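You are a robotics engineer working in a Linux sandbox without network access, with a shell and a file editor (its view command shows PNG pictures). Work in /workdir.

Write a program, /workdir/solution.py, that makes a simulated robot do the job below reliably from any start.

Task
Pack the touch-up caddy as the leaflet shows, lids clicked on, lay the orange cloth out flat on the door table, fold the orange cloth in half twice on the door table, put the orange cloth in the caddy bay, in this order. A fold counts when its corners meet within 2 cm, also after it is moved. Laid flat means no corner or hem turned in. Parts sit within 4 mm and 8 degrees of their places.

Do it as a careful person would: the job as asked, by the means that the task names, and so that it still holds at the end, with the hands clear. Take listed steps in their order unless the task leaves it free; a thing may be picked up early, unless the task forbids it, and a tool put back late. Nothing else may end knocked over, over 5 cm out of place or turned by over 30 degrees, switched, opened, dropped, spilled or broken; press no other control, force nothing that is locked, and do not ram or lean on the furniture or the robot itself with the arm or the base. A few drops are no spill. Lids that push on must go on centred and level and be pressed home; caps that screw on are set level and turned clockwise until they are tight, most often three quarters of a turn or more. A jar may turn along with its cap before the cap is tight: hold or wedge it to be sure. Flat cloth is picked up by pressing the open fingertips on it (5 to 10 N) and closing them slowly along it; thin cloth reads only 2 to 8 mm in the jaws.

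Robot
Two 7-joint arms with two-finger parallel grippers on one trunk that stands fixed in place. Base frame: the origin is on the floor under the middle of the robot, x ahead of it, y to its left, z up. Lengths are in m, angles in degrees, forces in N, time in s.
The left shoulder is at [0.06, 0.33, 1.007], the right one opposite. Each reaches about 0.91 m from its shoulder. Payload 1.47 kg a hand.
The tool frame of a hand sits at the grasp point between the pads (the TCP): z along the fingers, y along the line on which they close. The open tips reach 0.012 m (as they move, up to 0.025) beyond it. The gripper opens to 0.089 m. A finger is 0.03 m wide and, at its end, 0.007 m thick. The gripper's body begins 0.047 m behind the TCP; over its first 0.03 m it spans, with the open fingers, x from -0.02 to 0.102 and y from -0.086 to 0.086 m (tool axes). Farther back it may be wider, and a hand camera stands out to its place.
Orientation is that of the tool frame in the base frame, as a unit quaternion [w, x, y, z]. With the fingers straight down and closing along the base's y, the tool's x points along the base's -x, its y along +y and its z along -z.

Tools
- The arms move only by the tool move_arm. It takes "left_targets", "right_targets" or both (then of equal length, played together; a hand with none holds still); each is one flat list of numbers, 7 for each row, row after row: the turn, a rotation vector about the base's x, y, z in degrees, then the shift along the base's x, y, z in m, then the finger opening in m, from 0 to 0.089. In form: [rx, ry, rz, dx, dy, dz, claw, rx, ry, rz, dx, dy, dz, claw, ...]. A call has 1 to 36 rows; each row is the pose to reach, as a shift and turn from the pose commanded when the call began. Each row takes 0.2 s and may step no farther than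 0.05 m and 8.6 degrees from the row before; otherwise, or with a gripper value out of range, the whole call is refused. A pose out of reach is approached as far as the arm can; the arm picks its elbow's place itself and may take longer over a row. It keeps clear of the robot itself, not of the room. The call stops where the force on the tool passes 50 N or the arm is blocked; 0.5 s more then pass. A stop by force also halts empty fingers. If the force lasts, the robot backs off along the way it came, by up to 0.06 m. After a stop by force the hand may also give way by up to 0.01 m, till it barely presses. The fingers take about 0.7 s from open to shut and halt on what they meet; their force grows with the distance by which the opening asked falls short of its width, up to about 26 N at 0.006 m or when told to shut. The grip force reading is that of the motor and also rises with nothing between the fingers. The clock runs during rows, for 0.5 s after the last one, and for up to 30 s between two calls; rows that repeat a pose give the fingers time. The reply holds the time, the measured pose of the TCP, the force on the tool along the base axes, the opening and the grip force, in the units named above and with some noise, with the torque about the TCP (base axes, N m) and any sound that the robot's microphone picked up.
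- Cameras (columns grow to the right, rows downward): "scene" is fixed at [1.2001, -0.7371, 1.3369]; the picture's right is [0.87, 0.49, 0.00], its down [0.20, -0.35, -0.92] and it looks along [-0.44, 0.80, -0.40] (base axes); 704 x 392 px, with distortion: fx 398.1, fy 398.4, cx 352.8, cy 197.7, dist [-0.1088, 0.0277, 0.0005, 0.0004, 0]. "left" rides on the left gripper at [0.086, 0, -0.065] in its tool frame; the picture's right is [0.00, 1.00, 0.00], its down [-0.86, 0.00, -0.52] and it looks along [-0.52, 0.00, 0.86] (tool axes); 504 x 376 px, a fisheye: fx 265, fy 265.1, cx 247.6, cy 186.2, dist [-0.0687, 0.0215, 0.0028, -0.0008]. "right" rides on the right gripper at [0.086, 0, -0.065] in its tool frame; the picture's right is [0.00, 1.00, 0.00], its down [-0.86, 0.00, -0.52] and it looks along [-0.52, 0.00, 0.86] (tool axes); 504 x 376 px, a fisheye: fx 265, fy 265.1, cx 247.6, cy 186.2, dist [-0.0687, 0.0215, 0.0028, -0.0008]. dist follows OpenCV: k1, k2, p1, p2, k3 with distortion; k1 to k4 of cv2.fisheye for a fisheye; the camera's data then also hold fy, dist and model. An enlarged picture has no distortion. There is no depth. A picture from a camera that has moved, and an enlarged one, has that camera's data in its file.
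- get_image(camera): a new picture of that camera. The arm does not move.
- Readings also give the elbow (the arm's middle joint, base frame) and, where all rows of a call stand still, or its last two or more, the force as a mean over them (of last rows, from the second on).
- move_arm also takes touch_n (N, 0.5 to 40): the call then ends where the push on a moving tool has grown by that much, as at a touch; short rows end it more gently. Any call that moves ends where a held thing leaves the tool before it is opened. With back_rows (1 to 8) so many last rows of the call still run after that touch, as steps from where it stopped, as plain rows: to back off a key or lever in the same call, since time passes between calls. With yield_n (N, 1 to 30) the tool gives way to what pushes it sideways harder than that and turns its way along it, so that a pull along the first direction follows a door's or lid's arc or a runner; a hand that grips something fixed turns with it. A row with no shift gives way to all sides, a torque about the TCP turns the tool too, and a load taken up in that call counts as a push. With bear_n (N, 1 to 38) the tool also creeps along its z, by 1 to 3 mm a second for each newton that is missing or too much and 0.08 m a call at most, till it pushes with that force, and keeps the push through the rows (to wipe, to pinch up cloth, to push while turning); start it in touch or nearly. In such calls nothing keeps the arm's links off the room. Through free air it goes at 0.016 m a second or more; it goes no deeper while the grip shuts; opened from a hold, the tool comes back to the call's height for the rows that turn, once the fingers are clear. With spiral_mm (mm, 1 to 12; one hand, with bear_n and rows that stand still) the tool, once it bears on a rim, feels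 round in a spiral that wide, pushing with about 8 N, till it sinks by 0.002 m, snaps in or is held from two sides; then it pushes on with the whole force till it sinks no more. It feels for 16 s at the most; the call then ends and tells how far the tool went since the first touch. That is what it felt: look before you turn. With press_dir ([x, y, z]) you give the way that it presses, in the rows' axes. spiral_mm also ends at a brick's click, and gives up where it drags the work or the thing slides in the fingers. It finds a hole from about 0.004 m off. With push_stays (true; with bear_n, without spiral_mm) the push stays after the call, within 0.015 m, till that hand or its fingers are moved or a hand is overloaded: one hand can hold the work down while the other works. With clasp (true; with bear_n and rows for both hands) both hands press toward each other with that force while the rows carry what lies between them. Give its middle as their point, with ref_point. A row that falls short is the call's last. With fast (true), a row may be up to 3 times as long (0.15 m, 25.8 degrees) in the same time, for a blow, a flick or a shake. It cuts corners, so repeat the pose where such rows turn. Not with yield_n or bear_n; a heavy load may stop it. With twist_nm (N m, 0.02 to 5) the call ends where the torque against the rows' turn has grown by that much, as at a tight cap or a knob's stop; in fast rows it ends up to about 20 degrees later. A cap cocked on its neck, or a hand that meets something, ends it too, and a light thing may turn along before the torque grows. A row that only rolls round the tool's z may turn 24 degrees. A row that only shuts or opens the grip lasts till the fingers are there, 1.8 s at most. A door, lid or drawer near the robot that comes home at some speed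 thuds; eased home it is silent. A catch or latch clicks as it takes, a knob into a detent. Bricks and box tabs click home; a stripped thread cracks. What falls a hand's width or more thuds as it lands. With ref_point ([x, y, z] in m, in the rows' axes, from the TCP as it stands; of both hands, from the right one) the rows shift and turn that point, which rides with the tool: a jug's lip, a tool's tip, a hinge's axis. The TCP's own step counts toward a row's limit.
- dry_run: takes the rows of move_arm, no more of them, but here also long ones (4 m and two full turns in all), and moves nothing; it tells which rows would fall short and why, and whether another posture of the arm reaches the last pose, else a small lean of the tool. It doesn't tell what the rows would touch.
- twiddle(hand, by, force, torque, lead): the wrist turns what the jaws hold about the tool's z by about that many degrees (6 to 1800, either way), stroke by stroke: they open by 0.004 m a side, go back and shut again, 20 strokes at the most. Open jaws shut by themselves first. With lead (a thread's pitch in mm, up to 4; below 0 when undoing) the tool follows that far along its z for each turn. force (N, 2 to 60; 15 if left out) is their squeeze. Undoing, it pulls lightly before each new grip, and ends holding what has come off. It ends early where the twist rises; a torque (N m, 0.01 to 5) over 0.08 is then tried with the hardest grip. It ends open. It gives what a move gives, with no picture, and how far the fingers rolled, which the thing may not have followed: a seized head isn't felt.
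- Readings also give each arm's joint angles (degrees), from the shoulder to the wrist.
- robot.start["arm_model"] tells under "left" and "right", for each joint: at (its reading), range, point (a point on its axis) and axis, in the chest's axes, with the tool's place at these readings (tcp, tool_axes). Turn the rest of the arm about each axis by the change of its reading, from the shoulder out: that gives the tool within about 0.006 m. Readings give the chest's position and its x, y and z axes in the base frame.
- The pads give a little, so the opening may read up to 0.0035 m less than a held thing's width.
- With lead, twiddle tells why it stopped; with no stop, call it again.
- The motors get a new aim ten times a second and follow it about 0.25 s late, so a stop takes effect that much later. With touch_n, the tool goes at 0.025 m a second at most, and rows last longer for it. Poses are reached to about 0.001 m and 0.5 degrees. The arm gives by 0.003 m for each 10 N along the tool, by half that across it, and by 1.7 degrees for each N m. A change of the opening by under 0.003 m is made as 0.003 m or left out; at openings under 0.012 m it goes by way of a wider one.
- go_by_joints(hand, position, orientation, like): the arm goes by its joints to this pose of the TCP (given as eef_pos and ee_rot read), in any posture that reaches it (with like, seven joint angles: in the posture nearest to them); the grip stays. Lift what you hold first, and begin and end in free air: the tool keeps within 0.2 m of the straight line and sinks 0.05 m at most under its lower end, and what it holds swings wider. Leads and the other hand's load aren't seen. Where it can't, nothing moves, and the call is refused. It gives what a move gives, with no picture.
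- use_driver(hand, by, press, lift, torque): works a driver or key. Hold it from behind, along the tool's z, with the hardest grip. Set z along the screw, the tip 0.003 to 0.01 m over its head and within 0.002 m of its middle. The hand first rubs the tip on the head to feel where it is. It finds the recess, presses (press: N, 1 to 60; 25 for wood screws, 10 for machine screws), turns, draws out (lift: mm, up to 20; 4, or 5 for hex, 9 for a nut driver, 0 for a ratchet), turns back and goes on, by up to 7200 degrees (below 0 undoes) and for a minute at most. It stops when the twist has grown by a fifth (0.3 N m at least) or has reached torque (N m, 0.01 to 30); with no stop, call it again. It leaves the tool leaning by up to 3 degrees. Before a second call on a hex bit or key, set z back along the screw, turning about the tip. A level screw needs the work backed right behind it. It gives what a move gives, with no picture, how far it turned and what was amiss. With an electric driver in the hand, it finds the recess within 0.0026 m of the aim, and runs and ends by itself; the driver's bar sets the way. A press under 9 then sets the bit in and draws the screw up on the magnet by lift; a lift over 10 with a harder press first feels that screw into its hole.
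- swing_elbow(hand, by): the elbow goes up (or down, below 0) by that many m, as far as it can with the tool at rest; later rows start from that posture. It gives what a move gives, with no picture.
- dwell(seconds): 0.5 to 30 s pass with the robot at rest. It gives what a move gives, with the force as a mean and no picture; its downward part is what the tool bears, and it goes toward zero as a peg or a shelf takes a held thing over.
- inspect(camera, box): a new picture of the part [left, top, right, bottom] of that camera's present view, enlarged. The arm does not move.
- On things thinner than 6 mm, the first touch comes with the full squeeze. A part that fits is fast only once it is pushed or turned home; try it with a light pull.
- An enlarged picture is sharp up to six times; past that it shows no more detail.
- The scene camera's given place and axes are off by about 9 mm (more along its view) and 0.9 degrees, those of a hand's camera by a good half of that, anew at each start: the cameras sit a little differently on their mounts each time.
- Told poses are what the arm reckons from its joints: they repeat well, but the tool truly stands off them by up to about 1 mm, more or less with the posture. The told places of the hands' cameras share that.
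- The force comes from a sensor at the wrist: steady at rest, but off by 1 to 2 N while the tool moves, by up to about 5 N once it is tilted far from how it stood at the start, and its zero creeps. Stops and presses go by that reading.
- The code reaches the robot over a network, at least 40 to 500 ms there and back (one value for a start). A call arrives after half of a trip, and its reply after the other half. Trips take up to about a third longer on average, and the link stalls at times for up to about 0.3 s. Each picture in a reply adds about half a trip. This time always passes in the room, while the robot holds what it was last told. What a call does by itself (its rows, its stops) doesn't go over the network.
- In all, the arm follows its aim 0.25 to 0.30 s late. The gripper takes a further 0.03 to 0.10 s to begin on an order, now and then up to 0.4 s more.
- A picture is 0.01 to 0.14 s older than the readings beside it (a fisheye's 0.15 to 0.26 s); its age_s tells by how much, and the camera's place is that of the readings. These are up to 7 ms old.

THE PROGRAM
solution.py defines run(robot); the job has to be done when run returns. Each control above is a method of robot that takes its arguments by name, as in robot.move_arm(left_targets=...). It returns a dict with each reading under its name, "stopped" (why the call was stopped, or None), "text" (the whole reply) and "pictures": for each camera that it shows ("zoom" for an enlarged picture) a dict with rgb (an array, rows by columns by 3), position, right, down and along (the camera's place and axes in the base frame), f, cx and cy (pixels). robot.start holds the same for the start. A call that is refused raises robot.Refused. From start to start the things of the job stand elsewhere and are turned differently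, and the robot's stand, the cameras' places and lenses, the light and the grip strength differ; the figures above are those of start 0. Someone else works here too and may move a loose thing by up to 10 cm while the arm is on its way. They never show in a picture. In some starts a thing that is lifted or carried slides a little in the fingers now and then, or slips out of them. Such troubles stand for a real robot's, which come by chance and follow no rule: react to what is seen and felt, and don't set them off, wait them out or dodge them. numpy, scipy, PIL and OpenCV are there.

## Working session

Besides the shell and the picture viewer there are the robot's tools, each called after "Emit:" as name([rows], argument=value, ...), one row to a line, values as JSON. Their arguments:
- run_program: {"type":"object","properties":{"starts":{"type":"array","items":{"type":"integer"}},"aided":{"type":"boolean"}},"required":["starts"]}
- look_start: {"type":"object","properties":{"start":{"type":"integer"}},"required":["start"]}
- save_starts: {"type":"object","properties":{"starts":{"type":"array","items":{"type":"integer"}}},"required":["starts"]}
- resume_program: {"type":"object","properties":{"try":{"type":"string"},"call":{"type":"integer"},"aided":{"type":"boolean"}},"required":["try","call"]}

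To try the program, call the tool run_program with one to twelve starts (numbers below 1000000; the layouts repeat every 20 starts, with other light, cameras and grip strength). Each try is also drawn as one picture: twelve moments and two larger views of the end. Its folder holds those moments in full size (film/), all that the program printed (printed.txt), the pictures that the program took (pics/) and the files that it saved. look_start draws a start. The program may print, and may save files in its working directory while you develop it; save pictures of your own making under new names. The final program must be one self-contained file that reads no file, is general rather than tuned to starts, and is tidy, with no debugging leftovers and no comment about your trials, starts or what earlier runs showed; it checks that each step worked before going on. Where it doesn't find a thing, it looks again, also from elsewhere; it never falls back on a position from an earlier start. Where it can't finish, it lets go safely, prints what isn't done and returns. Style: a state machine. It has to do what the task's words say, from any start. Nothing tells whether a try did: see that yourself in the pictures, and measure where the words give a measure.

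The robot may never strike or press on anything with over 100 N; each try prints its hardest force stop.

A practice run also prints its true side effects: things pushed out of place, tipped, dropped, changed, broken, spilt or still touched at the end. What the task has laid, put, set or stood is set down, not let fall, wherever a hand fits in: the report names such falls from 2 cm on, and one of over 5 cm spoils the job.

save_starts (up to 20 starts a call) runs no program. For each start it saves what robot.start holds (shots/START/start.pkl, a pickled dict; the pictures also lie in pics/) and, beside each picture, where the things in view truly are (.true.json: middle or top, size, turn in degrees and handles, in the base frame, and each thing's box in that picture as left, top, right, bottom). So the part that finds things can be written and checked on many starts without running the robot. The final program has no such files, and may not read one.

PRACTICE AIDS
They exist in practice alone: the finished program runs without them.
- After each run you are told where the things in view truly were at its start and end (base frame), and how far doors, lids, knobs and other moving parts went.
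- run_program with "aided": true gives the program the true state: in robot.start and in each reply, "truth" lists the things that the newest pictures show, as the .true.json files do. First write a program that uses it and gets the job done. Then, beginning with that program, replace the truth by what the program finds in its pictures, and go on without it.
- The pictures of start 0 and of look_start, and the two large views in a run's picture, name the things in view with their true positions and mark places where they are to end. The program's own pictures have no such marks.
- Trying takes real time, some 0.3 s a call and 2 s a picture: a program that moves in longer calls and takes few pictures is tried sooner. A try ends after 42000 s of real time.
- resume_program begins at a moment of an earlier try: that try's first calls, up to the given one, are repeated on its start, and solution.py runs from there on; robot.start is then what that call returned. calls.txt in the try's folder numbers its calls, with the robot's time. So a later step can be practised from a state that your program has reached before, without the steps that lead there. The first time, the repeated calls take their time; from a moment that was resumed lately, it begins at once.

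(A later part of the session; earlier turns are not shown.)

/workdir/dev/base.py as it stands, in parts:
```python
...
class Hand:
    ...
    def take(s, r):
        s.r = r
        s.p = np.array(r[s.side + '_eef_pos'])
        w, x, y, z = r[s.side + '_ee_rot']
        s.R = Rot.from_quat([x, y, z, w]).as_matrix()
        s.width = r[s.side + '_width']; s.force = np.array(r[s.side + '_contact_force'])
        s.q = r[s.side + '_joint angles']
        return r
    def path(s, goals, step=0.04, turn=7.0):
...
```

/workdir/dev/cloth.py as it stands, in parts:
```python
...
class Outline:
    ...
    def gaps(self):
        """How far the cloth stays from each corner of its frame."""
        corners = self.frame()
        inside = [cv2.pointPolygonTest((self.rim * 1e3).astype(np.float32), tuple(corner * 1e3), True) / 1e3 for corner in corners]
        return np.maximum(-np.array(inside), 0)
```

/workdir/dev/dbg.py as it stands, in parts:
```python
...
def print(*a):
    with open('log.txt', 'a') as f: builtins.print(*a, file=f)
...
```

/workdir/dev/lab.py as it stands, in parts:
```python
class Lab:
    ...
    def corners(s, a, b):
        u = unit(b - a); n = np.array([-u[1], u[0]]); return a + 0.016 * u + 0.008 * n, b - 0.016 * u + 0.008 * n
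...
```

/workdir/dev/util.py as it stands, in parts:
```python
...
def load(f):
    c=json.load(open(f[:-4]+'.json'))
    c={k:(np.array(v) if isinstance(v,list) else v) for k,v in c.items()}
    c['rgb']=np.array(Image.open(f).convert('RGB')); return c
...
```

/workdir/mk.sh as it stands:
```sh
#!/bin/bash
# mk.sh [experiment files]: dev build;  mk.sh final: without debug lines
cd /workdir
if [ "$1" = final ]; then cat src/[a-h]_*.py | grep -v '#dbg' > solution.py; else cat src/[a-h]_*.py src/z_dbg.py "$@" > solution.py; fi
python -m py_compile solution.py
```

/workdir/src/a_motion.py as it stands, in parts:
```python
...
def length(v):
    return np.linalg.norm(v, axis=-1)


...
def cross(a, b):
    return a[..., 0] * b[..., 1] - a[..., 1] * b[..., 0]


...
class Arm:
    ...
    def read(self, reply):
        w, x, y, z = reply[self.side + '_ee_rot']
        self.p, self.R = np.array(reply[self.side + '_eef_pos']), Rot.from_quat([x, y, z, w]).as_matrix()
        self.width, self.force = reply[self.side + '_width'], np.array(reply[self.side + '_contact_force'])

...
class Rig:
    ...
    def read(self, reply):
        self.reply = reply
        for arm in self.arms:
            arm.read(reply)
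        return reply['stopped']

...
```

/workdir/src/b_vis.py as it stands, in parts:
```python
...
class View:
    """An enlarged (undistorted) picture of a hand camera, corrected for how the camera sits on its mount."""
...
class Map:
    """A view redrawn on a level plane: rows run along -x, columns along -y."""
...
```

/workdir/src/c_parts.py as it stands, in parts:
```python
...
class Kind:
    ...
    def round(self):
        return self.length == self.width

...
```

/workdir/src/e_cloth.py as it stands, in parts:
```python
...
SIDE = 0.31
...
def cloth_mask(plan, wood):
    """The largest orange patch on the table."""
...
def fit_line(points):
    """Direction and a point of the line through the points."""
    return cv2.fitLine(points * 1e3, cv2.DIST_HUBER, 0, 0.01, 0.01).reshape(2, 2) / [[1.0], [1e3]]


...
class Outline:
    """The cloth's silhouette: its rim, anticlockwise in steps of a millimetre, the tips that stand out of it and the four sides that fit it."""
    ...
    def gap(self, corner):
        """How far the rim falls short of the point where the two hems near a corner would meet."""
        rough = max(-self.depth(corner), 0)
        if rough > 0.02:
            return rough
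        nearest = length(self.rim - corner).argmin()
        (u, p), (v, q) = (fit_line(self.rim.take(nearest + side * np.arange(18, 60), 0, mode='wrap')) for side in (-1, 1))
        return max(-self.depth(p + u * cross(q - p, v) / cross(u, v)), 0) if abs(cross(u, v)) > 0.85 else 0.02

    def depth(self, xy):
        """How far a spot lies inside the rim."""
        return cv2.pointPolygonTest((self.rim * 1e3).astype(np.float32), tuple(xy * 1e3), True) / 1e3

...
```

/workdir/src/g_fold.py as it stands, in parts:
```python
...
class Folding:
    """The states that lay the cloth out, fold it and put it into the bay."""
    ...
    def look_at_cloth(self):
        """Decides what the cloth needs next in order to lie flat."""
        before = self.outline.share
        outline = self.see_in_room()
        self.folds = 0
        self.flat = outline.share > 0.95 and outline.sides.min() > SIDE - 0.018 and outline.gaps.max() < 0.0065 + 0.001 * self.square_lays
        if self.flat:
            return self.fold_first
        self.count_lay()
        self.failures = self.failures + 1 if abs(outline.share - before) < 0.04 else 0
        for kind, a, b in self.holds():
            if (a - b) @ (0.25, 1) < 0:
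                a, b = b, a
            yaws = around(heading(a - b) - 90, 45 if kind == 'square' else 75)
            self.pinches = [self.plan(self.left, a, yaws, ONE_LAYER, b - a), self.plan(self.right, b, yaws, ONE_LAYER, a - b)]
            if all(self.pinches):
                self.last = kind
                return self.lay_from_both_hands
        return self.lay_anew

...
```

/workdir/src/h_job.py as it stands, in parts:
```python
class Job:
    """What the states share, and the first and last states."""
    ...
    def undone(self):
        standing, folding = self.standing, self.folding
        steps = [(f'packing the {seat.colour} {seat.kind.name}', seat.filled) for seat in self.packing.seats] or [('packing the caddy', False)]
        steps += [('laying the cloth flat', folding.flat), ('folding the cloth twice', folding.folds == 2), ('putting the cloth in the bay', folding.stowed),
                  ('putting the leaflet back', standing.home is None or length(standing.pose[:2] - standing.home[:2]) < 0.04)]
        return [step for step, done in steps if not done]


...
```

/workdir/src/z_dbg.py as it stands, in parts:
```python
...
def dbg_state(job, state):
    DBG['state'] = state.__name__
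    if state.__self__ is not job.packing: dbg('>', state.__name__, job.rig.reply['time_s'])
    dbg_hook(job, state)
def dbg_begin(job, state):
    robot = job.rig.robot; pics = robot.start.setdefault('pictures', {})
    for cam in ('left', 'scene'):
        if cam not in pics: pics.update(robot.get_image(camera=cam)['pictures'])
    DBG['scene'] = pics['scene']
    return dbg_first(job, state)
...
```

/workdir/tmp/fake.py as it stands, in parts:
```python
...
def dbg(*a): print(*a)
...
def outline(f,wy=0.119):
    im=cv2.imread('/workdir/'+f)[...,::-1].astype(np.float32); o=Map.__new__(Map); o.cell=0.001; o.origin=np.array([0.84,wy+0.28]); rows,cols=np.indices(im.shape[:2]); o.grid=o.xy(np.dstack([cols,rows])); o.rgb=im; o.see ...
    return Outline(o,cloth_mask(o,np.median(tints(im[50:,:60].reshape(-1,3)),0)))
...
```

View /workdir/tmp/z.png

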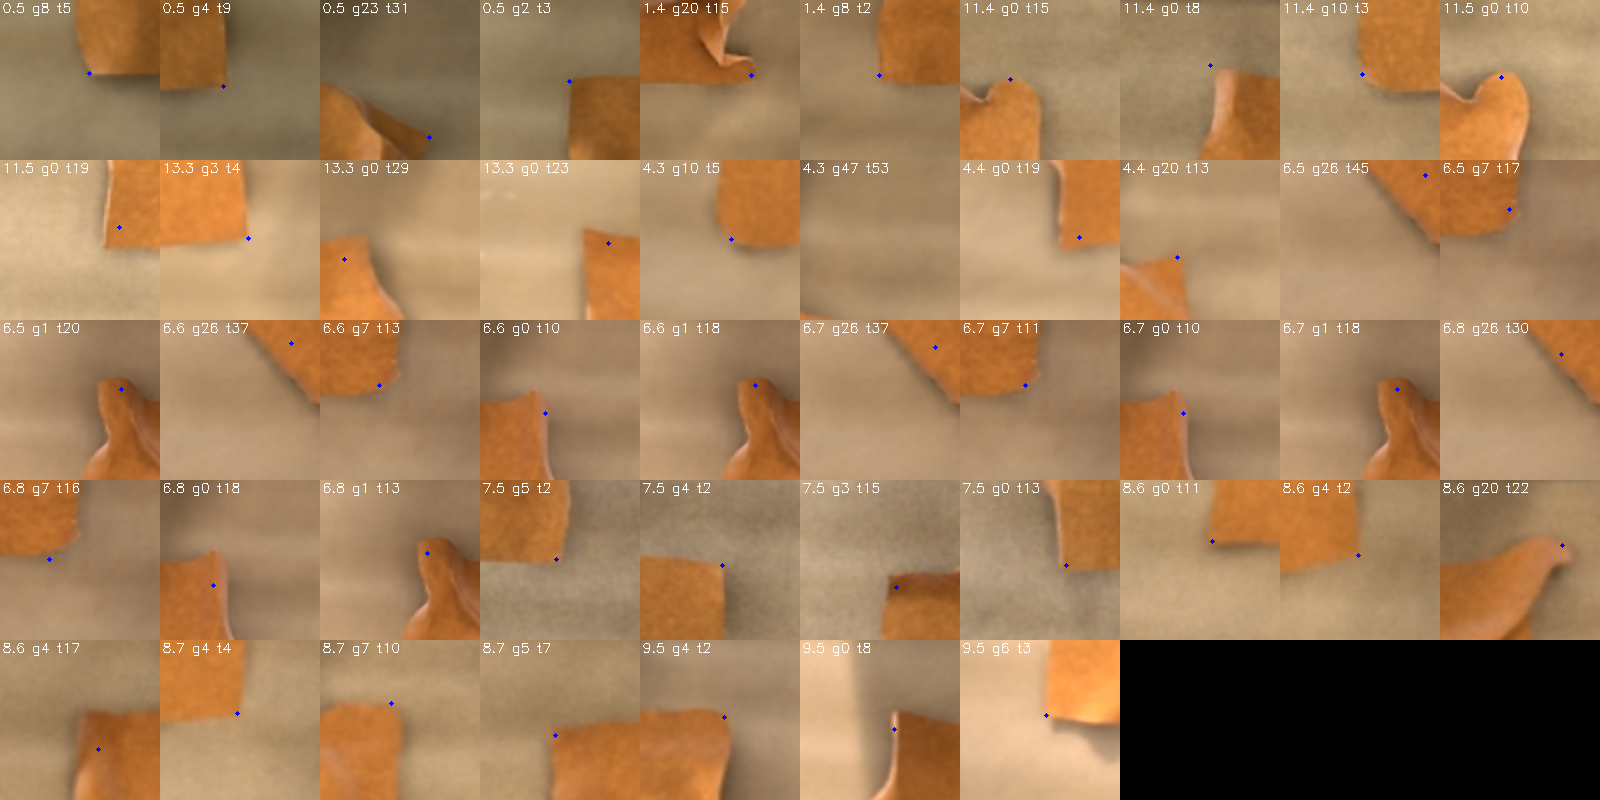

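```bash
cd /workdir; python - <<'E'
s=open('src/e_cloth.py').read()
s=s.replace('''        """How far the rim falls short of the point where the two hems near a corner would meet."""
        rough = max(-self.depth(corner), 0)
        if rough > 0.02:
            return rough
        nearest = length(self.rim - corner).argmin()
        (u, p), (v, q) = (fit_line(self.rim.take(nearest + side * np.arange(18, 60), 0, mode='wrap')) for side in (-1, 1))
        return max(-self.depth(p + u * cross(q - p, v) / cross(u, v)), 0) if abs(cross(u, v)) > 0.85 else 0.02
''','''        """How far the rim falls short of a corner, or of the point where the two hems next to it would meet."""
        nearest = length(self.rim - corner).argmin()
        (u, p), (v, q) = (fit_line(self.rim.take(nearest + side * np.arange(18, 60), 0, mode='wrap')) for side in (-1, 1))
        blunt = -self.depth(p + u * cross(q - p, v) / cross(u, v)) if abs(cross(u, v)) > 0.85 else 0.015
        return max(-self.depth(corner), blunt, 0)
''')
open('src/e_cloth.py','w').write(s)
s=open('src/g_fold.py').read()
s=s.replace("outline.share > 0.95 and outline.sides.min() > SIDE - 0.018 and outline.gaps.max() < 0.0065 + 0.001 * self.square_lays","outline.share > 0.97 and outline.sides.min() > SIDE - 0.012 and outline.gaps.max() < 0.006 + 0.001 * self.square_lays")
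open('src/g_fold.py','w').write(s)
E
cat > dev/x6.py <<'E'
import traceback
def run(robot):
    job = Job(robot); state = dbg_begin(job, job.get_ready); errors = 0; Folding.MOST_LAYS = 10; folds = 0
    while state:
        try:
            dbg_state(job, state)
            if state.__name__ == 'look_at_cloth' and folds: state = job.standing.bring_back
            folds += state.__name__ == 'fold_second'
            state = state()
        except Exception as e:
            dbg('ERROR', traceback.format_exc()[-600:]); errors += 1
            if errors > 2: break
            owner = state.__self__
            state = job.standing.note_place if owner is job.packing and job.wood is not None else job.give_up
    dbg('UNDONE', job.undone(), job.rig.reply['time_s'])
E
./mk.sh dev/x6.py; cat > tmp/t6.py <<'E'
exec(open('/workdir/tmp/fake.py').read()); sys.path.insert(0,'/workdir/dev'); from util import load
m=np.array([0.0020925, -0.0046335, 0.0060855, -0.0023327, -0.0030777, 0.0024285]); wood=np.array([0.18678, 0.25541, 4.6655])
for f,c,h in (('021_start4/pics/116',(.61,.12),.19),('021_start4/pics/127',(.58,.11),.19),('021_start4/pics/137',(.5,.09),.11)):
    plan=Map(View(load('/workdir/runs/%s_zoom.png'%f),m),c,h); o=Outline(plan,cloth_mask(plan,wood)); print(o.share,o.sides,o.gaps,o.corners.round(3).tolist())
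E
python tmp/t6.py
```

```text
1.0129552549427678 [0.311 0.309 0.314 0.311] [0.001 0.001 0.002 0.012] [[0.453, -0.027], [0.762, -0.039], [0.762, 0.275], [0.451, 0.284]]
0.5191363163371487 [0.31  0.156 0.322 0.158] [0.002 0.003 0.009 0.001] [[0.414, 0.082], [0.489, -0.054], [0.768, 0.108], [0.681, 0.239]]
0.27343392299687824 [0.16  0.176 0.156 0.159] [0.001 0.02  0.    0.004] [[0.412, 0.01], [0.587, 0.008], [0.572, 0.164], [0.413, 0.17]]
```

Emit:
run_program(starts=[21,22,23,25,26,29,30,32,35,37,39,40], aided=true)

```text
start 21: the program ran to its end; ended at 458 s after 261 calls; force stops 0; side effects: none; picture: runs/023_start21/film.png
truly, at the start (base frame, m): white touch-up jar middle [0.47, 0.748, 0.906], turned 90.0 degrees; white wax stick middle [0.59, 0.68, 0.892], turned 90.0 degrees; sage touch-up jar middle [0.47, 0.612, 0.906], turned 90.0 degrees; sage wax stick middle [0.62, 0.719, 0.892], turned -92.0 degrees; walnut touch-up jar middle [0.47, 0.68, 0.906], turned 90.0 degrees; walnut wax stick middle [0.59, 0.612, 0.892], turned 90.0 degrees; stain marker middle [0.5, 0.646, 0.921], turned 90.0 degrees; jar lid middle [0.53, 0.612, 0.891], turned 90.0 degrees; jar lid middle [0.53, 0.68, 0.891], turned 90.0 degrees; jar lid middle [0.53, 0.748, 0.891], turned 90.0 degrees; orange cloth middle [0.627, 0.358, 0.899], its own corners [[0.664, 0.319, 0.881], [0.696, 0.412, 0.881], [0.625, 0.419, 0.924], [0.555, 0.289, 0.892]], 20% lying open; door table top [0.7, 0.5, 0.88], turned 90.0 degrees; caddy bay top [0.53, 0.68, 0.885], turned 90.0 degrees; leaflet middle [0.534, 0.081, 1.013], turned 87.0 degrees
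truly, at the end (base frame, m): white touch-up jar middle [0.655, 0.611, 0.906], turned 104.0 degrees; white wax stick middle [0.7, 0.61, 0.905], turned 90.0 degrees; sage touch-up jar middle [0.656, 0.68, 0.906], turned 106.0 degrees; sage wax stick middle [0.699, 0.681, 0.905], turned -90.0 degrees; walnut touch-up jar middle [0.656, 0.751, 0.906], turned 93.0 degrees; walnut wax stick middle [0.7, 0.75, 0.905], turned 90.0 degrees; stain marker middle [0.5, 0.646, 0.921], turned 90.0 degrees; jar lid middle [0.53, 0.612, 0.891], turned 90.0 degrees; jar lid middle [0.53, 0.68, 0.891], turned 90.0 degrees; jar lid middle [0.53, 0.748, 0.891], turned 90.0 degrees; orange cloth middle [0.443, 0.069, 0.882], its own corners [[0.505, 0.073, 0.884], [0.505, 0.088, 0.891], [0.394, -0.08, 0.886], [0.38, -0.084, 0.885]], 37% lying open; door table top [0.7, 0.5, 0.88], turned 90.0 degrees; caddy bay top [0.53, 0.68, 0.885], turned 90.0 degrees; leaflet middle [0.536, 0.08, 1.013], turned 86.0 degrees; teal t-shirt middle [0.556, -0.252, 0.918], its own corners (two of the hem, then the upper outer ends) [[0.637, -0.264, 0.882], [0.548, -0.279, 0.881], [0.537, -0.152, 0.881], [0.61, -0.327, 0.882]], the middle of its top edge [0.468, -0.192, 0.882], 16% lying open

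start 22: the program ran to its end; ended at 496 s after 249 calls; force stops 0; side effects: none; picture: runs/023_start22/film.png
truly, at the start (base frame, m): white touch-up jar middle [0.47, 0.698, 0.906], turned 90.0 degrees; white wax stick middle [0.59, 0.63, 0.892], turned 90.0 degrees; sage touch-up jar middle [0.47, 0.562, 0.906], turned 90.0 degrees; sage wax stick middle [0.603, 0.72, 0.892], turned 160.0 degrees; walnut touch-up jar middle [0.47, 0.63, 0.906], turned 90.0 degrees; walnut wax stick middle [0.59, 0.562, 0.892], turned 90.0 degrees; stain marker middle [0.5, 0.596, 0.921], turned 90.0 degrees; jar lid middle [0.53, 0.562, 0.891], turned 90.0 degrees; jar lid middle [0.53, 0.63, 0.891], turned 90.0 degrees; jar lid middle [0.53, 0.698, 0.891], turned 90.0 degrees; orange cloth middle [0.69, 0.305, 0.901], its own corners [[0.71, 0.289, 0.881], [0.776, 0.337, 0.884], [0.714, 0.381, 0.911], [0.618, 0.218, 0.892]], 26% lying open; door table top [0.7, 0.45, 0.88], turned 90.0 degrees; caddy bay top [0.53, 0.63, 0.885], turned 90.0 degrees; leaflet middle [0.51, 0.028, 1.013], turned 86.0 degrees; touch-up caddy middle [0.57, 0.63, 0.892], turned 90.0 degrees; teal t-shirt middle [0.556, -0.302, 0.918], its own corners (two of the hem, then the upper outer ends) [[0.637, -0.314, 0.882], [0.548, -0.329, 0.881], [0.537, -0.202, 0.881], [0.61, -0.377, 0.882]], the middle of its top edge [0.468, -0.242, 0.882], 16% lying open
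truly, at the end (base frame, m): white touch-up jar middle [0.655, 0.56, 0.906], turned 105.0 degrees; white wax stick middle [0.699, 0.561, 0.905], turned 90.0 degrees; sage touch-up jar middle [0.529, 0.619, 0.903], turned 96.0 degrees; sage wax stick middle [0.7, 0.63, 0.905], turned -90.0 degrees; walnut touch-up jar middle [0.655, 0.701, 0.906], turned 92.0 degrees; walnut wax stick middle [0.7, 0.7, 0.905], turned 90.0 degrees; stain marker middle [0.502, 0.641, 0.892], turned 161.0 degrees; jar lid middle [0.522, 0.572, 0.891], turned 89.0 degrees; jar lid middle [0.593, 0.721, 0.891], turned 108.0 degrees; jar lid middle [0.53, 0.698, 0.891], turned 90.0 degrees; orange cloth middle [0.38, 0.079, 0.852], its own corners [[0.401, 0.192, 0.735], [0.346, -0.061, 0.783], [0.405, -0.077, 0.881], [0.404, 0.204, 0.883]], 21% lying open; door table top [0.7, 0.45, 0.88], turned 90.0 degrees; caddy bay top [0.53, 0.63, 0.885], turned 90.0 degrees; leaflet middle [0.514, 0.025, 1.013], turned 84.0 degrees; teal t-shirt middle [0.556, -0.302, 0.918], its own corners (two of the hem, then the upper outer ends) [[0.637, -0.314, 0.882], [0.548, -0.329, 0.881], [0.537, -0.202, 0.881], [0.61, -0.377, 0.882]], the middle of its top edge [0.468, -0.242, 0.882], 16% lying open

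start 23: the program ran to its end; ended at 645 s after 328 calls; force stops 0; side effects: tu cloth on the floor; picture: runs/023_start23/film.png
truly, at the start (base frame, m): white touch-up jar middle [0.47, 0.748, 0.906], turned 90.0 degrees; white wax stick middle [0.59, 0.68, 0.892], turned 90.0 degrees; sage touch-up jar middle [0.47, 0.612, 0.906], turned 90.0 degrees; sage wax stick middle [0.59, 0.748, 0.892], turned 90.0 degrees; walnut touch-up jar middle [0.47, 0.68, 0.906], turned 90.0 degrees; walnut wax stick middle [0.59, 0.612, 0.892], turned 90.0 degrees; stain marker middle [0.5, 0.646, 0.921], turned 90.0 degrees; jar lid middle [0.53, 0.612, 0.891], turned 90.0 degrees; jar lid middle [0.53, 0.68, 0.891], turned 90.0 degrees; jar lid middle [0.53, 0.748, 0.891], turned 90.0 degrees; orange cloth middle [0.733, 0.427, 0.899], its own corners [[0.759, 0.375, 0.881], [0.823, 0.455, 0.882], [0.754, 0.511, 0.887], [0.638, 0.309, 0.881]], 32% lying open; door table top [0.7, 0.5, 0.88], turned 90.0 degrees; caddy bay top [0.53, 0.68, 0.885], turned 90.0 degrees; leaflet middle [0.47, 0.07, 1.013], turned 90.0 degrees; teal t-shirt middle [0.556, -0.252, 0.918], its own corners (two of the hem, then the upper outer ends) [[0.637, -0.264, 0.882], [0.548, -0.279, 0.881], [0.537, -0.152, 0.881], [0.61, -0.327, 0.882]], the middle of its top edge [0.468, -0.192, 0.882], 16% lying open
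truly, at the end (base frame, m): white touch-up jar middle [0.654, 0.611, 0.906], turned 93.0 degrees; white wax stick middle [0.699, 0.61, 0.905], turned 90.0 degrees; sage touch-up jar middle [0.655, 0.681, 0.906], turned 106.0 degrees; sage wax stick middle [0.7, 0.681, 0.905], turned 91.0 degrees; walnut touch-up jar middle [0.654, 0.75, 0.906], turned 101.0 degrees; walnut wax stick middle [0.699, 0.75, 0.905], turned 90.0 degrees; stain marker middle [0.654, 0.716, 0.921], turned 90.0 degrees; jar lid middle [0.654, 0.75, 0.927], turned 16.0 degrees; jar lid middle [0.654, 0.611, 0.927], turned 75.0 degrees; jar lid middle [0.655, 0.681, 0.927], turned 45.0 degrees; orange cloth middle [0.402, 0.09, 0.011], its own corners [[0.503, 0.097, 0.001], [0.404, 0.262, 0.001], [0.486, 0.127, 0.014], [0.385, -0.082, 0.025]], 34% lying open; door table top [0.7, 0.5, 0.88], turned 90.0 degrees; caddy bay top [0.53, 0.68, 0.885], turned 90.0 degrees; leaflet middle [0.479, 0.071, 1.013], turned 89.0 degrees; teal t-shirt middle [0.556, -0.252, 0.918], its own corners (two of the hem, then the upper outer ends) [[0.637, -0.264, 0.882], [0.548, -0.279, 0.881], [0.537, -0.152, 0.881], [0.61, -0.327, 0.882]], the middle of its top edge [0.468, -0.192, 0.882], 16% lying open

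start 25: the program ran to its end; ended at 543 s after 316 calls; force stops 0; side effects: tu cloth on the floor; picture: runs/023_start25/film.png
truly, at the start (base frame, m): white touch-up jar middle [0.47, 0.748, 0.906], turned 90.0 degrees; white wax stick middle [0.59, 0.68, 0.892], turned 90.0 degrees; sage touch-up jar middle [0.47, 0.612, 0.906], turned 90.0 degrees; sage wax stick middle [0.648, 0.807, 0.887], turned 5.0 degrees; walnut touch-up jar middle [0.47, 0.68, 0.906], turned 90.0 degrees; walnut wax stick middle [0.59, 0.612, 0.892], turned 90.0 degrees; stain marker middle [0.5, 0.646, 0.921], turned 90.0 degrees; jar lid middle [0.53, 0.612, 0.891], turned 90.0 degrees; jar lid middle [0.53, 0.68, 0.891], turned 90.0 degrees; jar lid middle [0.53, 0.748, 0.891], turned 90.0 degrees; orange cloth middle [0.67, 0.346, 0.903], its own corners [[0.698, 0.319, 0.881], [0.75, 0.395, 0.888], [0.689, 0.402, 0.91], [0.567, 0.249, 0.912]], 27% lying open; door table top [0.7, 0.5, 0.88], turned 90.0 degrees; caddy bay top [0.53, 0.68, 0.885], turned 90.0 degrees; leaflet middle [0.492, 0.083, 1.013], turned 92.0 degrees; teal t-shirt middle [0.556, -0.252, 0.918], its own corners (two of the hem, then the upper outer ends) [[0.637, -0.264, 0.882], [0.548, -0.279, 0.881], [0.537, -0.152, 0.881], [0.61, -0.327, 0.882]], the middle of its top edge [0.468, -0.192, 0.882], 16% lying open; touch-up caddy middle [0.57, 0.68, 0.892], turned 90.0 degrees
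truly, at the end (base frame, m): white touch-up jar middle [0.654, 0.611, 0.906], turned 104.0 degrees; white wax stick middle [0.7, 0.611, 0.905], turned 90.0 degrees; sage touch-up jar middle [0.654, 0.681, 0.906], turned 104.0 degrees; sage wax stick middle [0.701, 0.681, 0.905], turned -90.0 degrees; walnut touch-up jar middle [0.654, 0.75, 0.906], turned 111.0 degrees; walnut wax stick middle [0.7, 0.751, 0.905], turned 90.0 degrees; stain marker middle [0.655, 0.715, 0.921], turned 90.0 degrees; jar lid middle [0.654, 0.75, 0.927], turned 15.0 degrees; jar lid middle [0.654, 0.611, 0.927], turned 75.0 degrees; jar lid middle [0.654, 0.681, 0.927], turned 46.0 degrees; orange cloth middle [0.387, 0.078, 0.012], its own corners [[0.359, 0.189, 0.001], [0.402, 0.128, 0.005], [0.387, -0.079, 0.017], [0.398, -0.006, 0.011]], 28% lying open; door table top [0.7, 0.5, 0.88], turned 90.0 degrees; caddy bay top [0.53, 0.68, 0.885], turned 90.0 degrees; leaflet middle [0.495, 0.085, 1.013], turned 90.0 degrees; teal t-shirt middle [0.556, -0.252, 0.918], its own corners (two of the hem, then the upper outer ends) [[0.637, -0.264, 0.882], [0.548, -0.279, 0.881], [0.537, -0.152, 0.881], [0.61, -0.327, 0.882]], the middle of its top edge [0.468, -0.192, 0.882], 16% lying open

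start 26: the program ran to its end; ended at 636 s after 288 calls; force stops 0; side effects: none; picture: runs/023_start26/film.png
truly, at the start (base frame, m): white touch-up jar middle [0.47, 0.748, 0.906], turned 90.0 degrees; white wax stick middle [0.59, 0.68, 0.892], turned 90.0 degrees; sage touch-up jar middle [0.47, 0.612, 0.906], turned 90.0 degrees; sage wax stick middle [0.596, 0.738, 0.892], turned 16.0 degrees; walnut touch-up jar middle [0.47, 0.68, 0.906], turned 90.0 degrees; walnut wax stick middle [0.59, 0.612, 0.892], turned 90.0 degrees; stain marker middle [0.5, 0.646, 0.921], turned 90.0 degrees; jar lid middle [0.53, 0.612, 0.891], turned 90.0 degrees; jar lid middle [0.53, 0.68, 0.891], turned 90.0 degrees; jar lid middle [0.53, 0.748, 0.891], turned 90.0 degrees; orange cloth middle [0.634, 0.336, 0.903], its own corners [[0.667, 0.315, 0.881], [0.719, 0.392, 0.886], [0.654, 0.389, 0.92], [0.568, 0.207, 0.922]], 23% lying open; door table top [0.7, 0.5, 0.88], turned 90.0 degrees; caddy bay top [0.53, 0.68, 0.885], turned 90.0 degrees; leaflet middle [0.498, 0.08, 1.013], turned 93.0 degrees; teal t-shirt middle [0.556, -0.252, 0.918], its own corners (two of the hem, then the upper outer ends) [[0.637, -0.264, 0.882], [0.548, -0.279, 0.881], [0.537, -0.152, 0.881], [0.61, -0.327, 0.882]], the middle of its top edge [0.468, -0.192, 0.882], 16% lying open
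truly, at the end (base frame, m): white touch-up jar middle [0.654, 0.611, 0.906], turned 90.0 degrees; white wax stick middle [0.7, 0.61, 0.905], turned 90.0 degrees; sage touch-up jar middle [0.655, 0.68, 0.906], turned 102.0 degrees; sage wax stick middle [0.7, 0.681, 0.905], turned 90.0 degrees; walnut touch-up jar middle [0.656, 0.751, 0.906], turned 105.0 degrees; walnut wax stick middle [0.7, 0.751, 0.905], turned 90.0 degrees; stain marker middle [0.5, 0.646, 0.921], turned 90.0 degrees; jar lid middle [0.53, 0.612, 0.891], turned 90.0 degrees; jar lid middle [0.53, 0.68, 0.891], turned 90.0 degrees; jar lid middle [0.53, 0.748, 0.891], turned 90.0 degrees; orange cloth middle [0.414, 0.059, 0.873], its own corners [[0.366, -0.111, 0.876], [0.37, -0.104, 0.881], [0.551, 0.147, 0.884], [0.551, 0.14, 0.888]], 37% lying open; door table top [0.7, 0.5, 0.88], turned 90.0 degrees; caddy bay top [0.531, 0.68, 0.885], turned 90.0 degrees; leaflet middle [0.51, 0.078, 1.013], turned 91.0 degrees; teal t-shirt middle [0.556, -0.252, 0.918], its own corners (two of the hem, then the upper outer ends) [[0.637, -0.264, 0.882], [0.548, -0.279, 0.881], [0.537, -0.152, 0.881], [0.61, -0.327, 0.882]], the middle of its top edge [0.468, -0.192, 0.882], 16% lying open

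start 29: the program ran to its end; ended at 169 s after 153 calls; force stops 0; side effects: none; picture: runs/023_start29/film.png
truly, at the start (base frame, m): white touch-up jar middle [0.47, 0.648, 0.906], turned 90.0 degrees; white wax stick middle [0.59, 0.58, 0.892], turned 90.0 degrees; sage touch-up jar middle [0.47, 0.512, 0.906], turned 90.0 degrees; sage wax stick middle [0.59, 0.648, 0.892], turned 90.0 degrees; walnut touch-up jar middle [0.47, 0.58, 0.906], turned 90.0 degrees; walnut wax stick middle [0.59, 0.512, 0.892], turned 90.0 degrees; stain marker middle [0.5, 0.546, 0.921], turned 90.0 degrees; jar lid middle [0.53, 0.512, 0.891], turned 90.0 degrees; jar lid middle [0.53, 0.58, 0.891], turned 90.0 degrees; jar lid middle [0.53, 0.648, 0.891], turned 90.0 degrees; orange cloth middle [0.695, 0.285, 0.899], its own corners [[0.718, 0.25, 0.881], [0.773, 0.331, 0.889], [0.709, 0.373, 0.901], [0.618, 0.168, 0.908]], 32% lying open; door table top [0.7, 0.4, 0.88], turned 90.0 degrees; caddy bay top [0.53, 0.58, 0.885], turned 90.0 degrees; leaflet middle [0.537, -0.015, 1.013], turned 92.0 degrees; touch-up caddy middle [0.57, 0.58, 0.892], turned 90.0 degrees
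truly, at the end (base frame, m): white touch-up jar middle [0.47, 0.648, 0.906], turned 90.0 degrees; white wax stick middle [0.7, 0.51, 0.905], turned 90.0 degrees; sage touch-up jar middle [0.47, 0.512, 0.906], turned 90.0 degrees; sage wax stick middle [0.7, 0.581, 0.905], turned 90.0 degrees; walnut touch-up jar middle [0.47, 0.58, 0.906], turned 90.0 degrees; walnut wax stick middle [0.59, 0.512, 0.892], turned 90.0 degrees; stain marker middle [0.5, 0.546, 0.921], turned 90.0 degrees; jar lid middle [0.53, 0.512, 0.891], turned 90.0 degrees; jar lid middle [0.53, 0.58, 0.891], turned 90.0 degrees; jar lid middle [0.53, 0.648, 0.891], turned 90.0 degrees; orange cloth middle [0.695, 0.285, 0.899], its own corners [[0.718, 0.25, 0.881], [0.773, 0.331, 0.889], [0.709, 0.373, 0.901], [0.618, 0.168, 0.908]], 32% lying open; door table top [0.7, 0.4, 0.88], turned 90.0 degrees; caddy bay top [0.53, 0.58, 0.885], turned 90.0 degrees; touch-up caddy middle [0.57, 0.58, 0.892], turned 90.0 degrees

start 30: the program ran to its end; ended at 570 s after 303 calls; force stops 0; side effects: tu cloth on the floor; picture: runs/023_start30/film.png
truly, at the start (base frame, m): white touch-up jar middle [0.47, 0.748, 0.906], turned 90.0 degrees; white wax stick middle [0.59, 0.68, 0.892], turned 90.0 degrees; sage touch-up jar middle [0.47, 0.612, 0.906], turned 90.0 degrees; sage wax stick middle [0.614, 0.751, 0.892], turned 78.0 degrees; walnut touch-up jar middle [0.47, 0.68, 0.906], turned 90.0 degrees; walnut wax stick middle [0.59, 0.612, 0.892], turned 90.0 degrees; stain marker middle [0.5, 0.646, 0.921], turned 90.0 degrees; jar lid middle [0.53, 0.612, 0.891], turned 90.0 degrees; jar lid middle [0.53, 0.68, 0.891], turned 90.0 degrees; jar lid middle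 [0.53, 0.748, 0.891], turned 90.0 degrees; orange cloth middle [0.749, 0.396, 0.901], its own corners [[0.771, 0.347, 0.881], [0.839, 0.421, 0.883], [0.783, 0.464, 0.916], [0.658, 0.288, 0.881]], 28% lying open; door table top [0.7, 0.5, 0.88], turned 90.0 degrees; caddy bay top [0.531, 0.68, 0.885], turned 90.0 degrees; leaflet middle [0.485, 0.072, 1.013], turned 89.0 degrees; touch-up caddy middle [0.57, 0.68, 0.892], turned 90.0 degrees; teal t-shirt middle [0.556, -0.252, 0.918], its own corners (two of the hem, then the upper outer ends) [[0.637, -0.264, 0.882], [0.548, -0.279, 0.881], [0.537, -0.152, 0.881], [0.61, -0.328, 0.882]], the middle of its top edge [0.468, -0.192, 0.882], 16% lying open
truly, at the end (base frame, m): white touch-up jar middle [0.655, 0.61, 0.906], turned 105.0 degrees; white wax stick middle [0.701, 0.611, 0.905], turned 90.0 degrees; sage touch-up jar middle [0.654, 0.68, 0.906], turned 91.0 degrees; sage wax stick middle [0.7, 0.681, 0.905], turned 90.0 degrees; walnut touch-up jar middle [0.654, 0.751, 0.906], turned 105.0 degrees; walnut wax stick middle [0.7, 0.749, 0.905], turned 90.0 degrees; stain marker middle [0.655, 0.715, 0.921], turned 90.0 degrees; jar lid middle [0.654, 0.751, 0.927], turned 15.0 degrees; jar lid middle [0.655, 0.61, 0.927], turned 75.0 degrees; jar lid middle [0.654, 0.68, 0.927], turned 45.0 degrees; orange cloth middle [0.353, 0.093, 0.012], its own corners [[0.344, -0.074, 0.002], [0.437, 0.152, 0.001], [0.364, 0.209, 0.001], [0.293, -0.053, 0.001]], 29% lying open; door table top [0.7, 0.5, 0.88], turned 90.0 degrees; caddy bay top [0.531, 0.68, 0.885], turned 90.0 degrees; leaflet middle [0.494, 0.076, 1.013], turned 89.0 degrees; teal t-shirt middle [0.556, -0.252, 0.918], its own corners (two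 of the hem, then the upper outer ends) [[0.637, -0.264, 0.882], [0.548, -0.279, 0.881], [0.537, -0.152, 0.881], [0.61, -0.328, 0.882]], the middle of its top edge [0.468, -0.192, 0.882], 16% lying open

start 32: the program ran to its end; ended at 684 s after 309 calls; force stops 0; side effects: tu cloth on the floor; picture: runs/023_start32/film.png
truly, at the start (base frame, m): white touch-up jar middle [0.47, 0.698, 0.906], turned 90.0 degrees; white wax stick middle [0.59, 0.63, 0.892], turned 90.0 degrees; sage touch-up jar middle [0.47, 0.562, 0.906], turned 90.0 degrees; sage wax stick middle [0.633, 0.76, 0.887], turned 171.0 degrees; walnut touch-up jar middle [0.47, 0.63, 0.906], turned 90.0 degrees; walnut wax stick middle [0.59, 0.562, 0.892], turned 90.0 degrees; stain marker middle [0.5, 0.596, 0.921], turned 90.0 degrees; jar lid middle [0.53, 0.562, 0.891], turned 90.0 degrees; jar lid middle [0.53, 0.63, 0.891], turned 90.0 degrees; jar lid middle [0.53, 0.698, 0.891], turned 90.0 degrees; orange cloth middle [0.669, 0.291, 0.901], its own corners [[0.701, 0.267, 0.881], [0.743, 0.343, 0.894], [0.68, 0.358, 0.923], [0.612, 0.194, 0.936]], 26% lying open; door table top [0.7, 0.45, 0.88], turned 90.0 degrees; caddy bay top [0.53, 0.63, 0.885], turned 90.0 degrees; leaflet middle [0.543, 0.024, 1.013], turned 89.0 degrees; touch-up caddy middle [0.57, 0.63, 0.892], turned 90.0 degrees; teal t-shirt middle [0.556, -0.302, 0.918], its own corners (two of the hem, then the upper outer ends) [[0.637, -0.314, 0.882], [0.548, -0.329, 0.881], [0.537, -0.202, 0.881], [0.61, -0.377, 0.882]], the middle of its top edge [0.468, -0.242, 0.882], 16% lying open
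truly, at the end (base frame, m): white touch-up jar middle [0.56, 0.596, 0.902], turned 63.0 degrees; white wax stick middle [0.7, 0.56, 0.905], turned 90.0 degrees; sage touch-up jar middle [0.656, 0.631, 0.906], turned 91.0 degrees; sage wax stick middle [0.699, 0.63, 0.905], turned 90.0 degrees; walnut touch-up jar middle [0.654, 0.701, 0.906], turned 1.0 degrees; walnut wax stick middle [0.7, 0.701, 0.905], turned 90.0 degrees; stain marker middle [0.5, 0.596, 0.921], turned 90.0 degrees; jar lid middle [0.53, 0.562, 0.891], turned 90.0 degrees; jar lid middle [0.53, 0.63, 0.891], turned 90.0 degrees; jar lid middle [0.53, 0.698, 0.891], turned 90.0 degrees; orange cloth middle [0.375, 0.053, 0.009], its own corners [[0.371, -0.018, 0.002], [0.352, 0.196, 0.002], [0.382, 0.191, 0.005], [0.374, -0.095, 0.009]], 26% lying open; door table top [0.7, 0.45, 0.88], turned 90.0 degrees; caddy bay top [0.53, 0.63, 0.885], turned 90.0 degrees; leaflet middle [0.544, 0.024, 1.013], turned 89.0 degrees; teal t-shirt middle [0.556, -0.302, 0.918], its own corners (two of the hem, then the upper outer ends) [[0.637, -0.314, 0.882], [0.548, -0.329, 0.881], [0.537, -0.202, 0.881], [0.61, -0.377, 0.882]], the middle of its top edge [0.468, -0.242, 0.882], 16% lying open

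start 35: the program ran to its end; ended at 523 s after 274 calls; force stops 1, the hardest at 53 N; side effects: tu cloth on the floor; picture: runs/023_start35/film.png
truly, at the start (base frame, m): white touch-up jar middle [0.47, 0.748, 0.906], turned 90.0 degrees; white wax stick middle [0.59, 0.68, 0.892], turned 90.0 degrees; sage touch-up jar middle [0.47, 0.612, 0.906], turned 90.0 degrees; sage wax stick middle [0.59, 0.748, 0.892], turned 90.0 degrees; walnut touch-up jar middle [0.47, 0.68, 0.906], turned 90.0 degrees; walnut wax stick middle [0.59, 0.612, 0.892], turned 90.0 degrees; stain marker middle [0.5, 0.646, 0.921], turned 90.0 degrees; jar lid middle [0.53, 0.612, 0.891], turned 90.0 degrees; jar lid middle [0.53, 0.68, 0.891], turned 90.0 degrees; jar lid middle [0.53, 0.748, 0.891], turned 90.0 degrees; orange cloth middle [0.618, 0.329, 0.905], its own corners [[0.654, 0.306, 0.881], [0.69, 0.396, 0.896], [0.63, 0.388, 0.926], [0.563, 0.203, 0.914]], 21% lying open; door table top [0.7, 0.5, 0.88], turned 90.0 degrees; caddy bay top [0.53, 0.68, 0.885], turned 90.0 degrees; leaflet middle [0.478, 0.086, 1.013], turned 88.0 degrees; touch-up caddy middle [0.57, 0.68, 0.892], turned 90.0 degrees; teal t-shirt middle [0.556, -0.252, 0.918], its own corners (two of the hem, then the upper outer ends) [[0.637, -0.264, 0.882], [0.548, -0.279, 0.881], [0.537, -0.152, 0.881], [0.61, -0.327, 0.882]], the middle of its top edge [0.468, -0.192, 0.882], 16% lying open
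truly, at the end (base frame, m): white touch-up jar middle [0.655, 0.61, 0.906], turned 104.0 degrees; white wax stick middle [0.7, 0.611, 0.905], turned 90.0 degrees; sage touch-up jar middle [0.654, 0.681, 0.906], turned 91.0 degrees; sage wax stick middle [0.7, 0.681, 0.905], turned 90.0 degrees; walnut touch-up jar middle [0.655, 0.751, 0.906], turned 105.0 degrees; walnut wax stick middle [0.7, 0.751, 0.905], turned 90.0 degrees; stain marker middle [0.655, 0.716, 0.921], turned 90.0 degrees; jar lid middle [0.655, 0.751, 0.927], turned 15.0 degrees; jar lid middle [0.655, 0.61, 0.927], turned 75.0 degrees; jar lid middle [0.654, 0.681, 0.927], turned 45.0 degrees; orange cloth middle [0.369, 0.148, 0.014], its own corners [[0.415, 0.267, 0.001], [0.336, 0.09, 0.002], [0.44, 0.113, 0.002], [0.304, 0.087, 0.001]], 30% lying open; door table top [0.7, 0.5, 0.88], turned 90.0 degrees; caddy bay top [0.53, 0.68, 0.885], turned 90.0 degrees; leaflet middle [0.481, 0.083, 1.013], turned 86.0 degrees; teal t-shirt middle [0.556, -0.252, 0.918], its own corners (two of the hem, then the upper outer ends) [[0.637, -0.264, 0.882], [0.548, -0.279, 0.881], [0.537, -0.152, 0.881], [0.61, -0.327, 0.882]], the middle of its top edge [0.468, -0.192, 0.882], 16% lying open

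start 37: the program ran to its end; ended at 577 s after 313 calls; force stops 0; side effects: tu cloth on the floor; picture: runs/023_start37/film.png
truly, at the start (base frame, m): white touch-up jar middle [0.47, 0.748, 0.906], turned 90.0 degrees; white wax stick middle [0.59, 0.68, 0.892], turned 90.0 degrees; sage touch-up jar middle [0.47, 0.612, 0.906], turned 90.0 degrees; sage wax stick middle [0.638, 0.819, 0.887], turned 172.0 degrees; walnut touch-up jar middle [0.47, 0.68, 0.906], turned 90.0 degrees; walnut wax stick middle [0.59, 0.612, 0.892], turned 90.0 degrees; stain marker middle [0.5, 0.646, 0.921], turned 90.0 degrees; jar lid middle [0.53, 0.612, 0.891], turned 90.0 degrees; jar lid middle [0.53, 0.68, 0.891], turned 90.0 degrees; jar lid middle [0.53, 0.748, 0.891], turned 90.0 degrees; orange cloth middle [0.726, 0.369, 0.9], its own corners [[0.737, 0.349, 0.881], [0.798, 0.414, 0.886], [0.731, 0.457, 0.881], [0.667, 0.252, 0.881]], 29% lying open; door table top [0.7, 0.5, 0.88], turned 90.0 degrees; caddy bay top [0.53, 0.68, 0.885], turned 90.0 degrees; leaflet middle [0.47, 0.07, 1.013], turned 90.0 degrees; teal t-shirt middle [0.556, -0.252, 0.918], its own corners (two of the hem, then the upper outer ends) [[0.637, -0.264, 0.882], [0.548, -0.279, 0.881], [0.537, -0.152, 0.881], [0.61, -0.327, 0.882]], the middle of its top edge [0.468, -0.192, 0.882], 16% lying open; touch-up caddy middle [0.57, 0.68, 0.892], turned 90.0 degrees
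truly, at the end (base frame, m): white touch-up jar middle [0.655, 0.611, 0.906], turned 91.0 degrees; white wax stick middle [0.7, 0.61, 0.905], turned 90.0 degrees; sage touch-up jar middle [0.654, 0.681, 0.906], turned 105.0 degrees; sage wax stick middle [0.699, 0.68, 0.905], turned 91.0 degrees; walnut touch-up jar middle [0.654, 0.751, 0.906], turned 105.0 degrees; walnut wax stick middle [0.699, 0.751, 0.905], turned 90.0 degrees; stain marker middle [0.611, 0.695, 0.921], turned 92.0 degrees; jar lid middle [0.654, 0.751, 0.927], turned 15.0 degrees; jar lid middle [0.655, 0.611, 0.927], turned 75.0 degrees; jar lid middle [0.654, 0.681, 0.927], turned 45.0 degrees; orange cloth middle [0.359, 0.025, 0.011], its own corners [[0.306, 0.114, 0.004], [0.28, 0.071, 0.001], [0.324, -0.174, 0.001], [0.34, 0.109, 0.012]], 28% lying open; door table top [0.7, 0.5, 0.88], turned 90.0 degrees; caddy bay top [0.53, 0.68, 0.885], turned 90.0 degrees; leaflet middle [0.474, 0.072, 1.013], turned 90.0 degrees; teal t-shirt middle [0.556, -0.252, 0.918], its own corners (two of the hem, then the upper outer ends) [[0.637, -0.264, 0.882], [0.548, -0.279, 0.881], [0.537, -0.152, 0.881], [0.61, -0.327, 0.882]], the middle of its top edge [0.468, -0.192, 0.882], 16% lying open

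start 39: the program ran to its end; ended at 555 s after 303 calls; force stops 0; side effects: tu cloth on the floor; picture: runs/023_start39/film.png
truly, at the start (base frame, m): white touch-up jar middle [0.47, 0.748, 0.906], turned 90.0 degrees; white wax stick middle [0.59, 0.68, 0.892], turned 90.0 degrees; sage touch-up jar middle [0.47, 0.612, 0.906], turned 90.0 degrees; sage wax stick middle [0.59, 0.748, 0.892], turned 90.0 degrees; walnut touch-up jar middle [0.47, 0.68, 0.906], turned 90.0 degrees; walnut wax stick middle [0.59, 0.612, 0.892], turned 90.0 degrees; stain marker middle [0.5, 0.646, 0.921], turned 90.0 degrees; jar lid middle [0.53, 0.612, 0.891], turned 90.0 degrees; jar lid middle [0.53, 0.68, 0.891], turned 90.0 degrees; jar lid middle [0.53, 0.748, 0.891], turned 90.0 degrees; orange cloth middle [0.726, 0.359, 0.901], its own corners [[0.748, 0.331, 0.881], [0.808, 0.395, 0.882], [0.738, 0.419, 0.932], [0.64, 0.24, 0.884]], 29% lying open; door table top [0.7, 0.5, 0.88], turned 90.0 degrees; caddy bay top [0.531, 0.68, 0.885], turned 90.0 degrees; leaflet middle [0.517, 0.083, 1.013], turned 86.0 degrees; teal t-shirt middle [0.556, -0.252, 0.918], its own corners (two of the hem, then the upper outer ends) [[0.637, -0.264, 0.882], [0.548, -0.279, 0.881], [0.537, -0.152, 0.881], [0.61, -0.328, 0.882]], the middle of its top edge [0.468, -0.192, 0.882], 16% lying open
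truly, at the end (base frame, m): white touch-up jar middle [0.654, 0.611, 0.906], turned 93.0 degrees; white wax stick middle [0.701, 0.611, 0.905], turned 90.0 degrees; sage touch-up jar middle [0.654, 0.68, 0.906], turned 91.0 degrees; sage wax stick middle [0.7, 0.68, 0.905], turned 90.0 degrees; walnut touch-up jar middle [0.654, 0.751, 0.906], turned 120.0 degrees; walnut wax stick middle [0.7, 0.751, 0.905], turned 90.0 degrees; stain marker middle [0.655, 0.715, 0.921], turned 90.0 degrees; jar lid middle [0.654, 0.751, 0.928], turned 16.0 degrees; jar lid middle [0.654, 0.611, 0.927], turned 74.0 degrees; jar lid middle [0.654, 0.68, 0.927], turned 45.0 degrees; orange cloth middle [0.365, 0.124, 0.011], its own corners [[0.344, 0.317, 0.003], [0.374, 0.055, 0.02], [0.401, -0.054, 0.014], [0.421, 0.178, 0.007]], 31% lying open; door table top [0.7, 0.5, 0.88], turned 90.0 degrees; caddy bay top [0.531, 0.68, 0.885], turned 90.0 degrees; leaflet middle [0.521, 0.082, 1.013], turned 85.0 degrees; teal t-shirt middle [0.556, -0.252, 0.918], its own corners (two of the hem, then the upper outer ends) [[0.637, -0.264, 0.882], [0.548, -0.279, 0.881], [0.537, -0.152, 0.881], [0.61, -0.328, 0.882]], the middle of its top edge [0.468, -0.192, 0.882], 16% lying open

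start 40: the program ran to its end; ended at 646 s after 351 calls; force stops 0; side effects: tu cloth on the floor; picture: runs/023_start40/film.png
truly, at the start (base frame, m): white touch-up jar middle [0.47, 0.748, 0.906], turned 90.0 degrees; white wax stick middle [0.59, 0.68, 0.892], turned 90.0 degrees; sage touch-up jar middle [0.47, 0.612, 0.906], turned 90.0 degrees; sage wax stick middle [0.59, 0.748, 0.892], turned 90.0 degrees; walnut touch-up jar middle [0.47, 0.68, 0.906], turned 90.0 degrees; walnut wax stick middle [0.59, 0.612, 0.892], turned 90.0 degrees; stain marker middle [0.5, 0.646, 0.921], turned 90.0 degrees; jar lid middle [0.53, 0.612, 0.891], turned 90.0 degrees; jar lid middle [0.53, 0.68, 0.891], turned 90.0 degrees; jar lid middle [0.53, 0.748, 0.891], turned 90.0 degrees; orange cloth middle [0.712, 0.401, 0.9], its own corners [[0.725, 0.372, 0.881], [0.796, 0.436, 0.882], [0.734, 0.47, 0.916], [0.613, 0.295, 0.881]], 27% lying open; door table top [0.7, 0.5, 0.88], turned 90.0 degrees; caddy bay top [0.53, 0.68, 0.885], turned 90.0 degrees; leaflet middle [0.491, 0.071, 1.013], turned 90.0 degrees; teal t-shirt middle [0.556, -0.252, 0.918], its own corners (two of the hem, then the upper outer ends) [[0.637, -0.264, 0.882], [0.548, -0.279, 0.881], [0.537, -0.152, 0.881], [0.61, -0.327, 0.882]], the middle of its top edge [0.468, -0.192, 0.882], 16% lying open
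truly, at the end (base frame, m): white touch-up jar middle [0.656, 0.611, 0.906], turned 105.0 degrees; white wax stick middle [0.699, 0.611, 0.905], turned 91.0 degrees; sage touch-up jar middle [0.654, 0.681, 0.906], turned 90.0 degrees; sage wax stick middle [0.7, 0.681, 0.905], turned 90.0 degrees; walnut touch-up jar middle [0.654, 0.75, 0.906], turned 105.0 degrees; walnut wax stick middle [0.7, 0.751, 0.905], turned 90.0 degrees; stain marker middle [0.614, 0.692, 0.921], turned 101.0 degrees; jar lid middle [0.654, 0.75, 0.927], turned 15.0 degrees; jar lid middle [0.656, 0.611, 0.927], turned 75.0 degrees; jar lid middle [0.654, 0.681, 0.927], turned 45.0 degrees; orange cloth middle [0.384, 0.112, 0.011], its own corners [[0.349, 0.286, 0.01], [0.374, 0.182, 0.001], [0.411, -0.048, 0.001], [0.404, 0.037, 0.023]], 23% lying open; door table top [0.7, 0.5, 0.88], turned 90.0 degrees; caddy bay top [0.53, 0.68, 0.885], turned 90.0 degrees; leaflet middle [0.499, 0.07, 1.013], turned 89.0 degrees; teal t-shirt middle [0.556, -0.252, 0.918], its own corners (two of the hem, then the upper outer ends) [[0.637, -0.264, 0.882], [0.548, -0.279, 0.881], [0.537, -0.152, 0.881], [0.61, -0.327, 0.882]], the middle of its top edge [0.468, -0.192, 0.882], 16% lying open
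```

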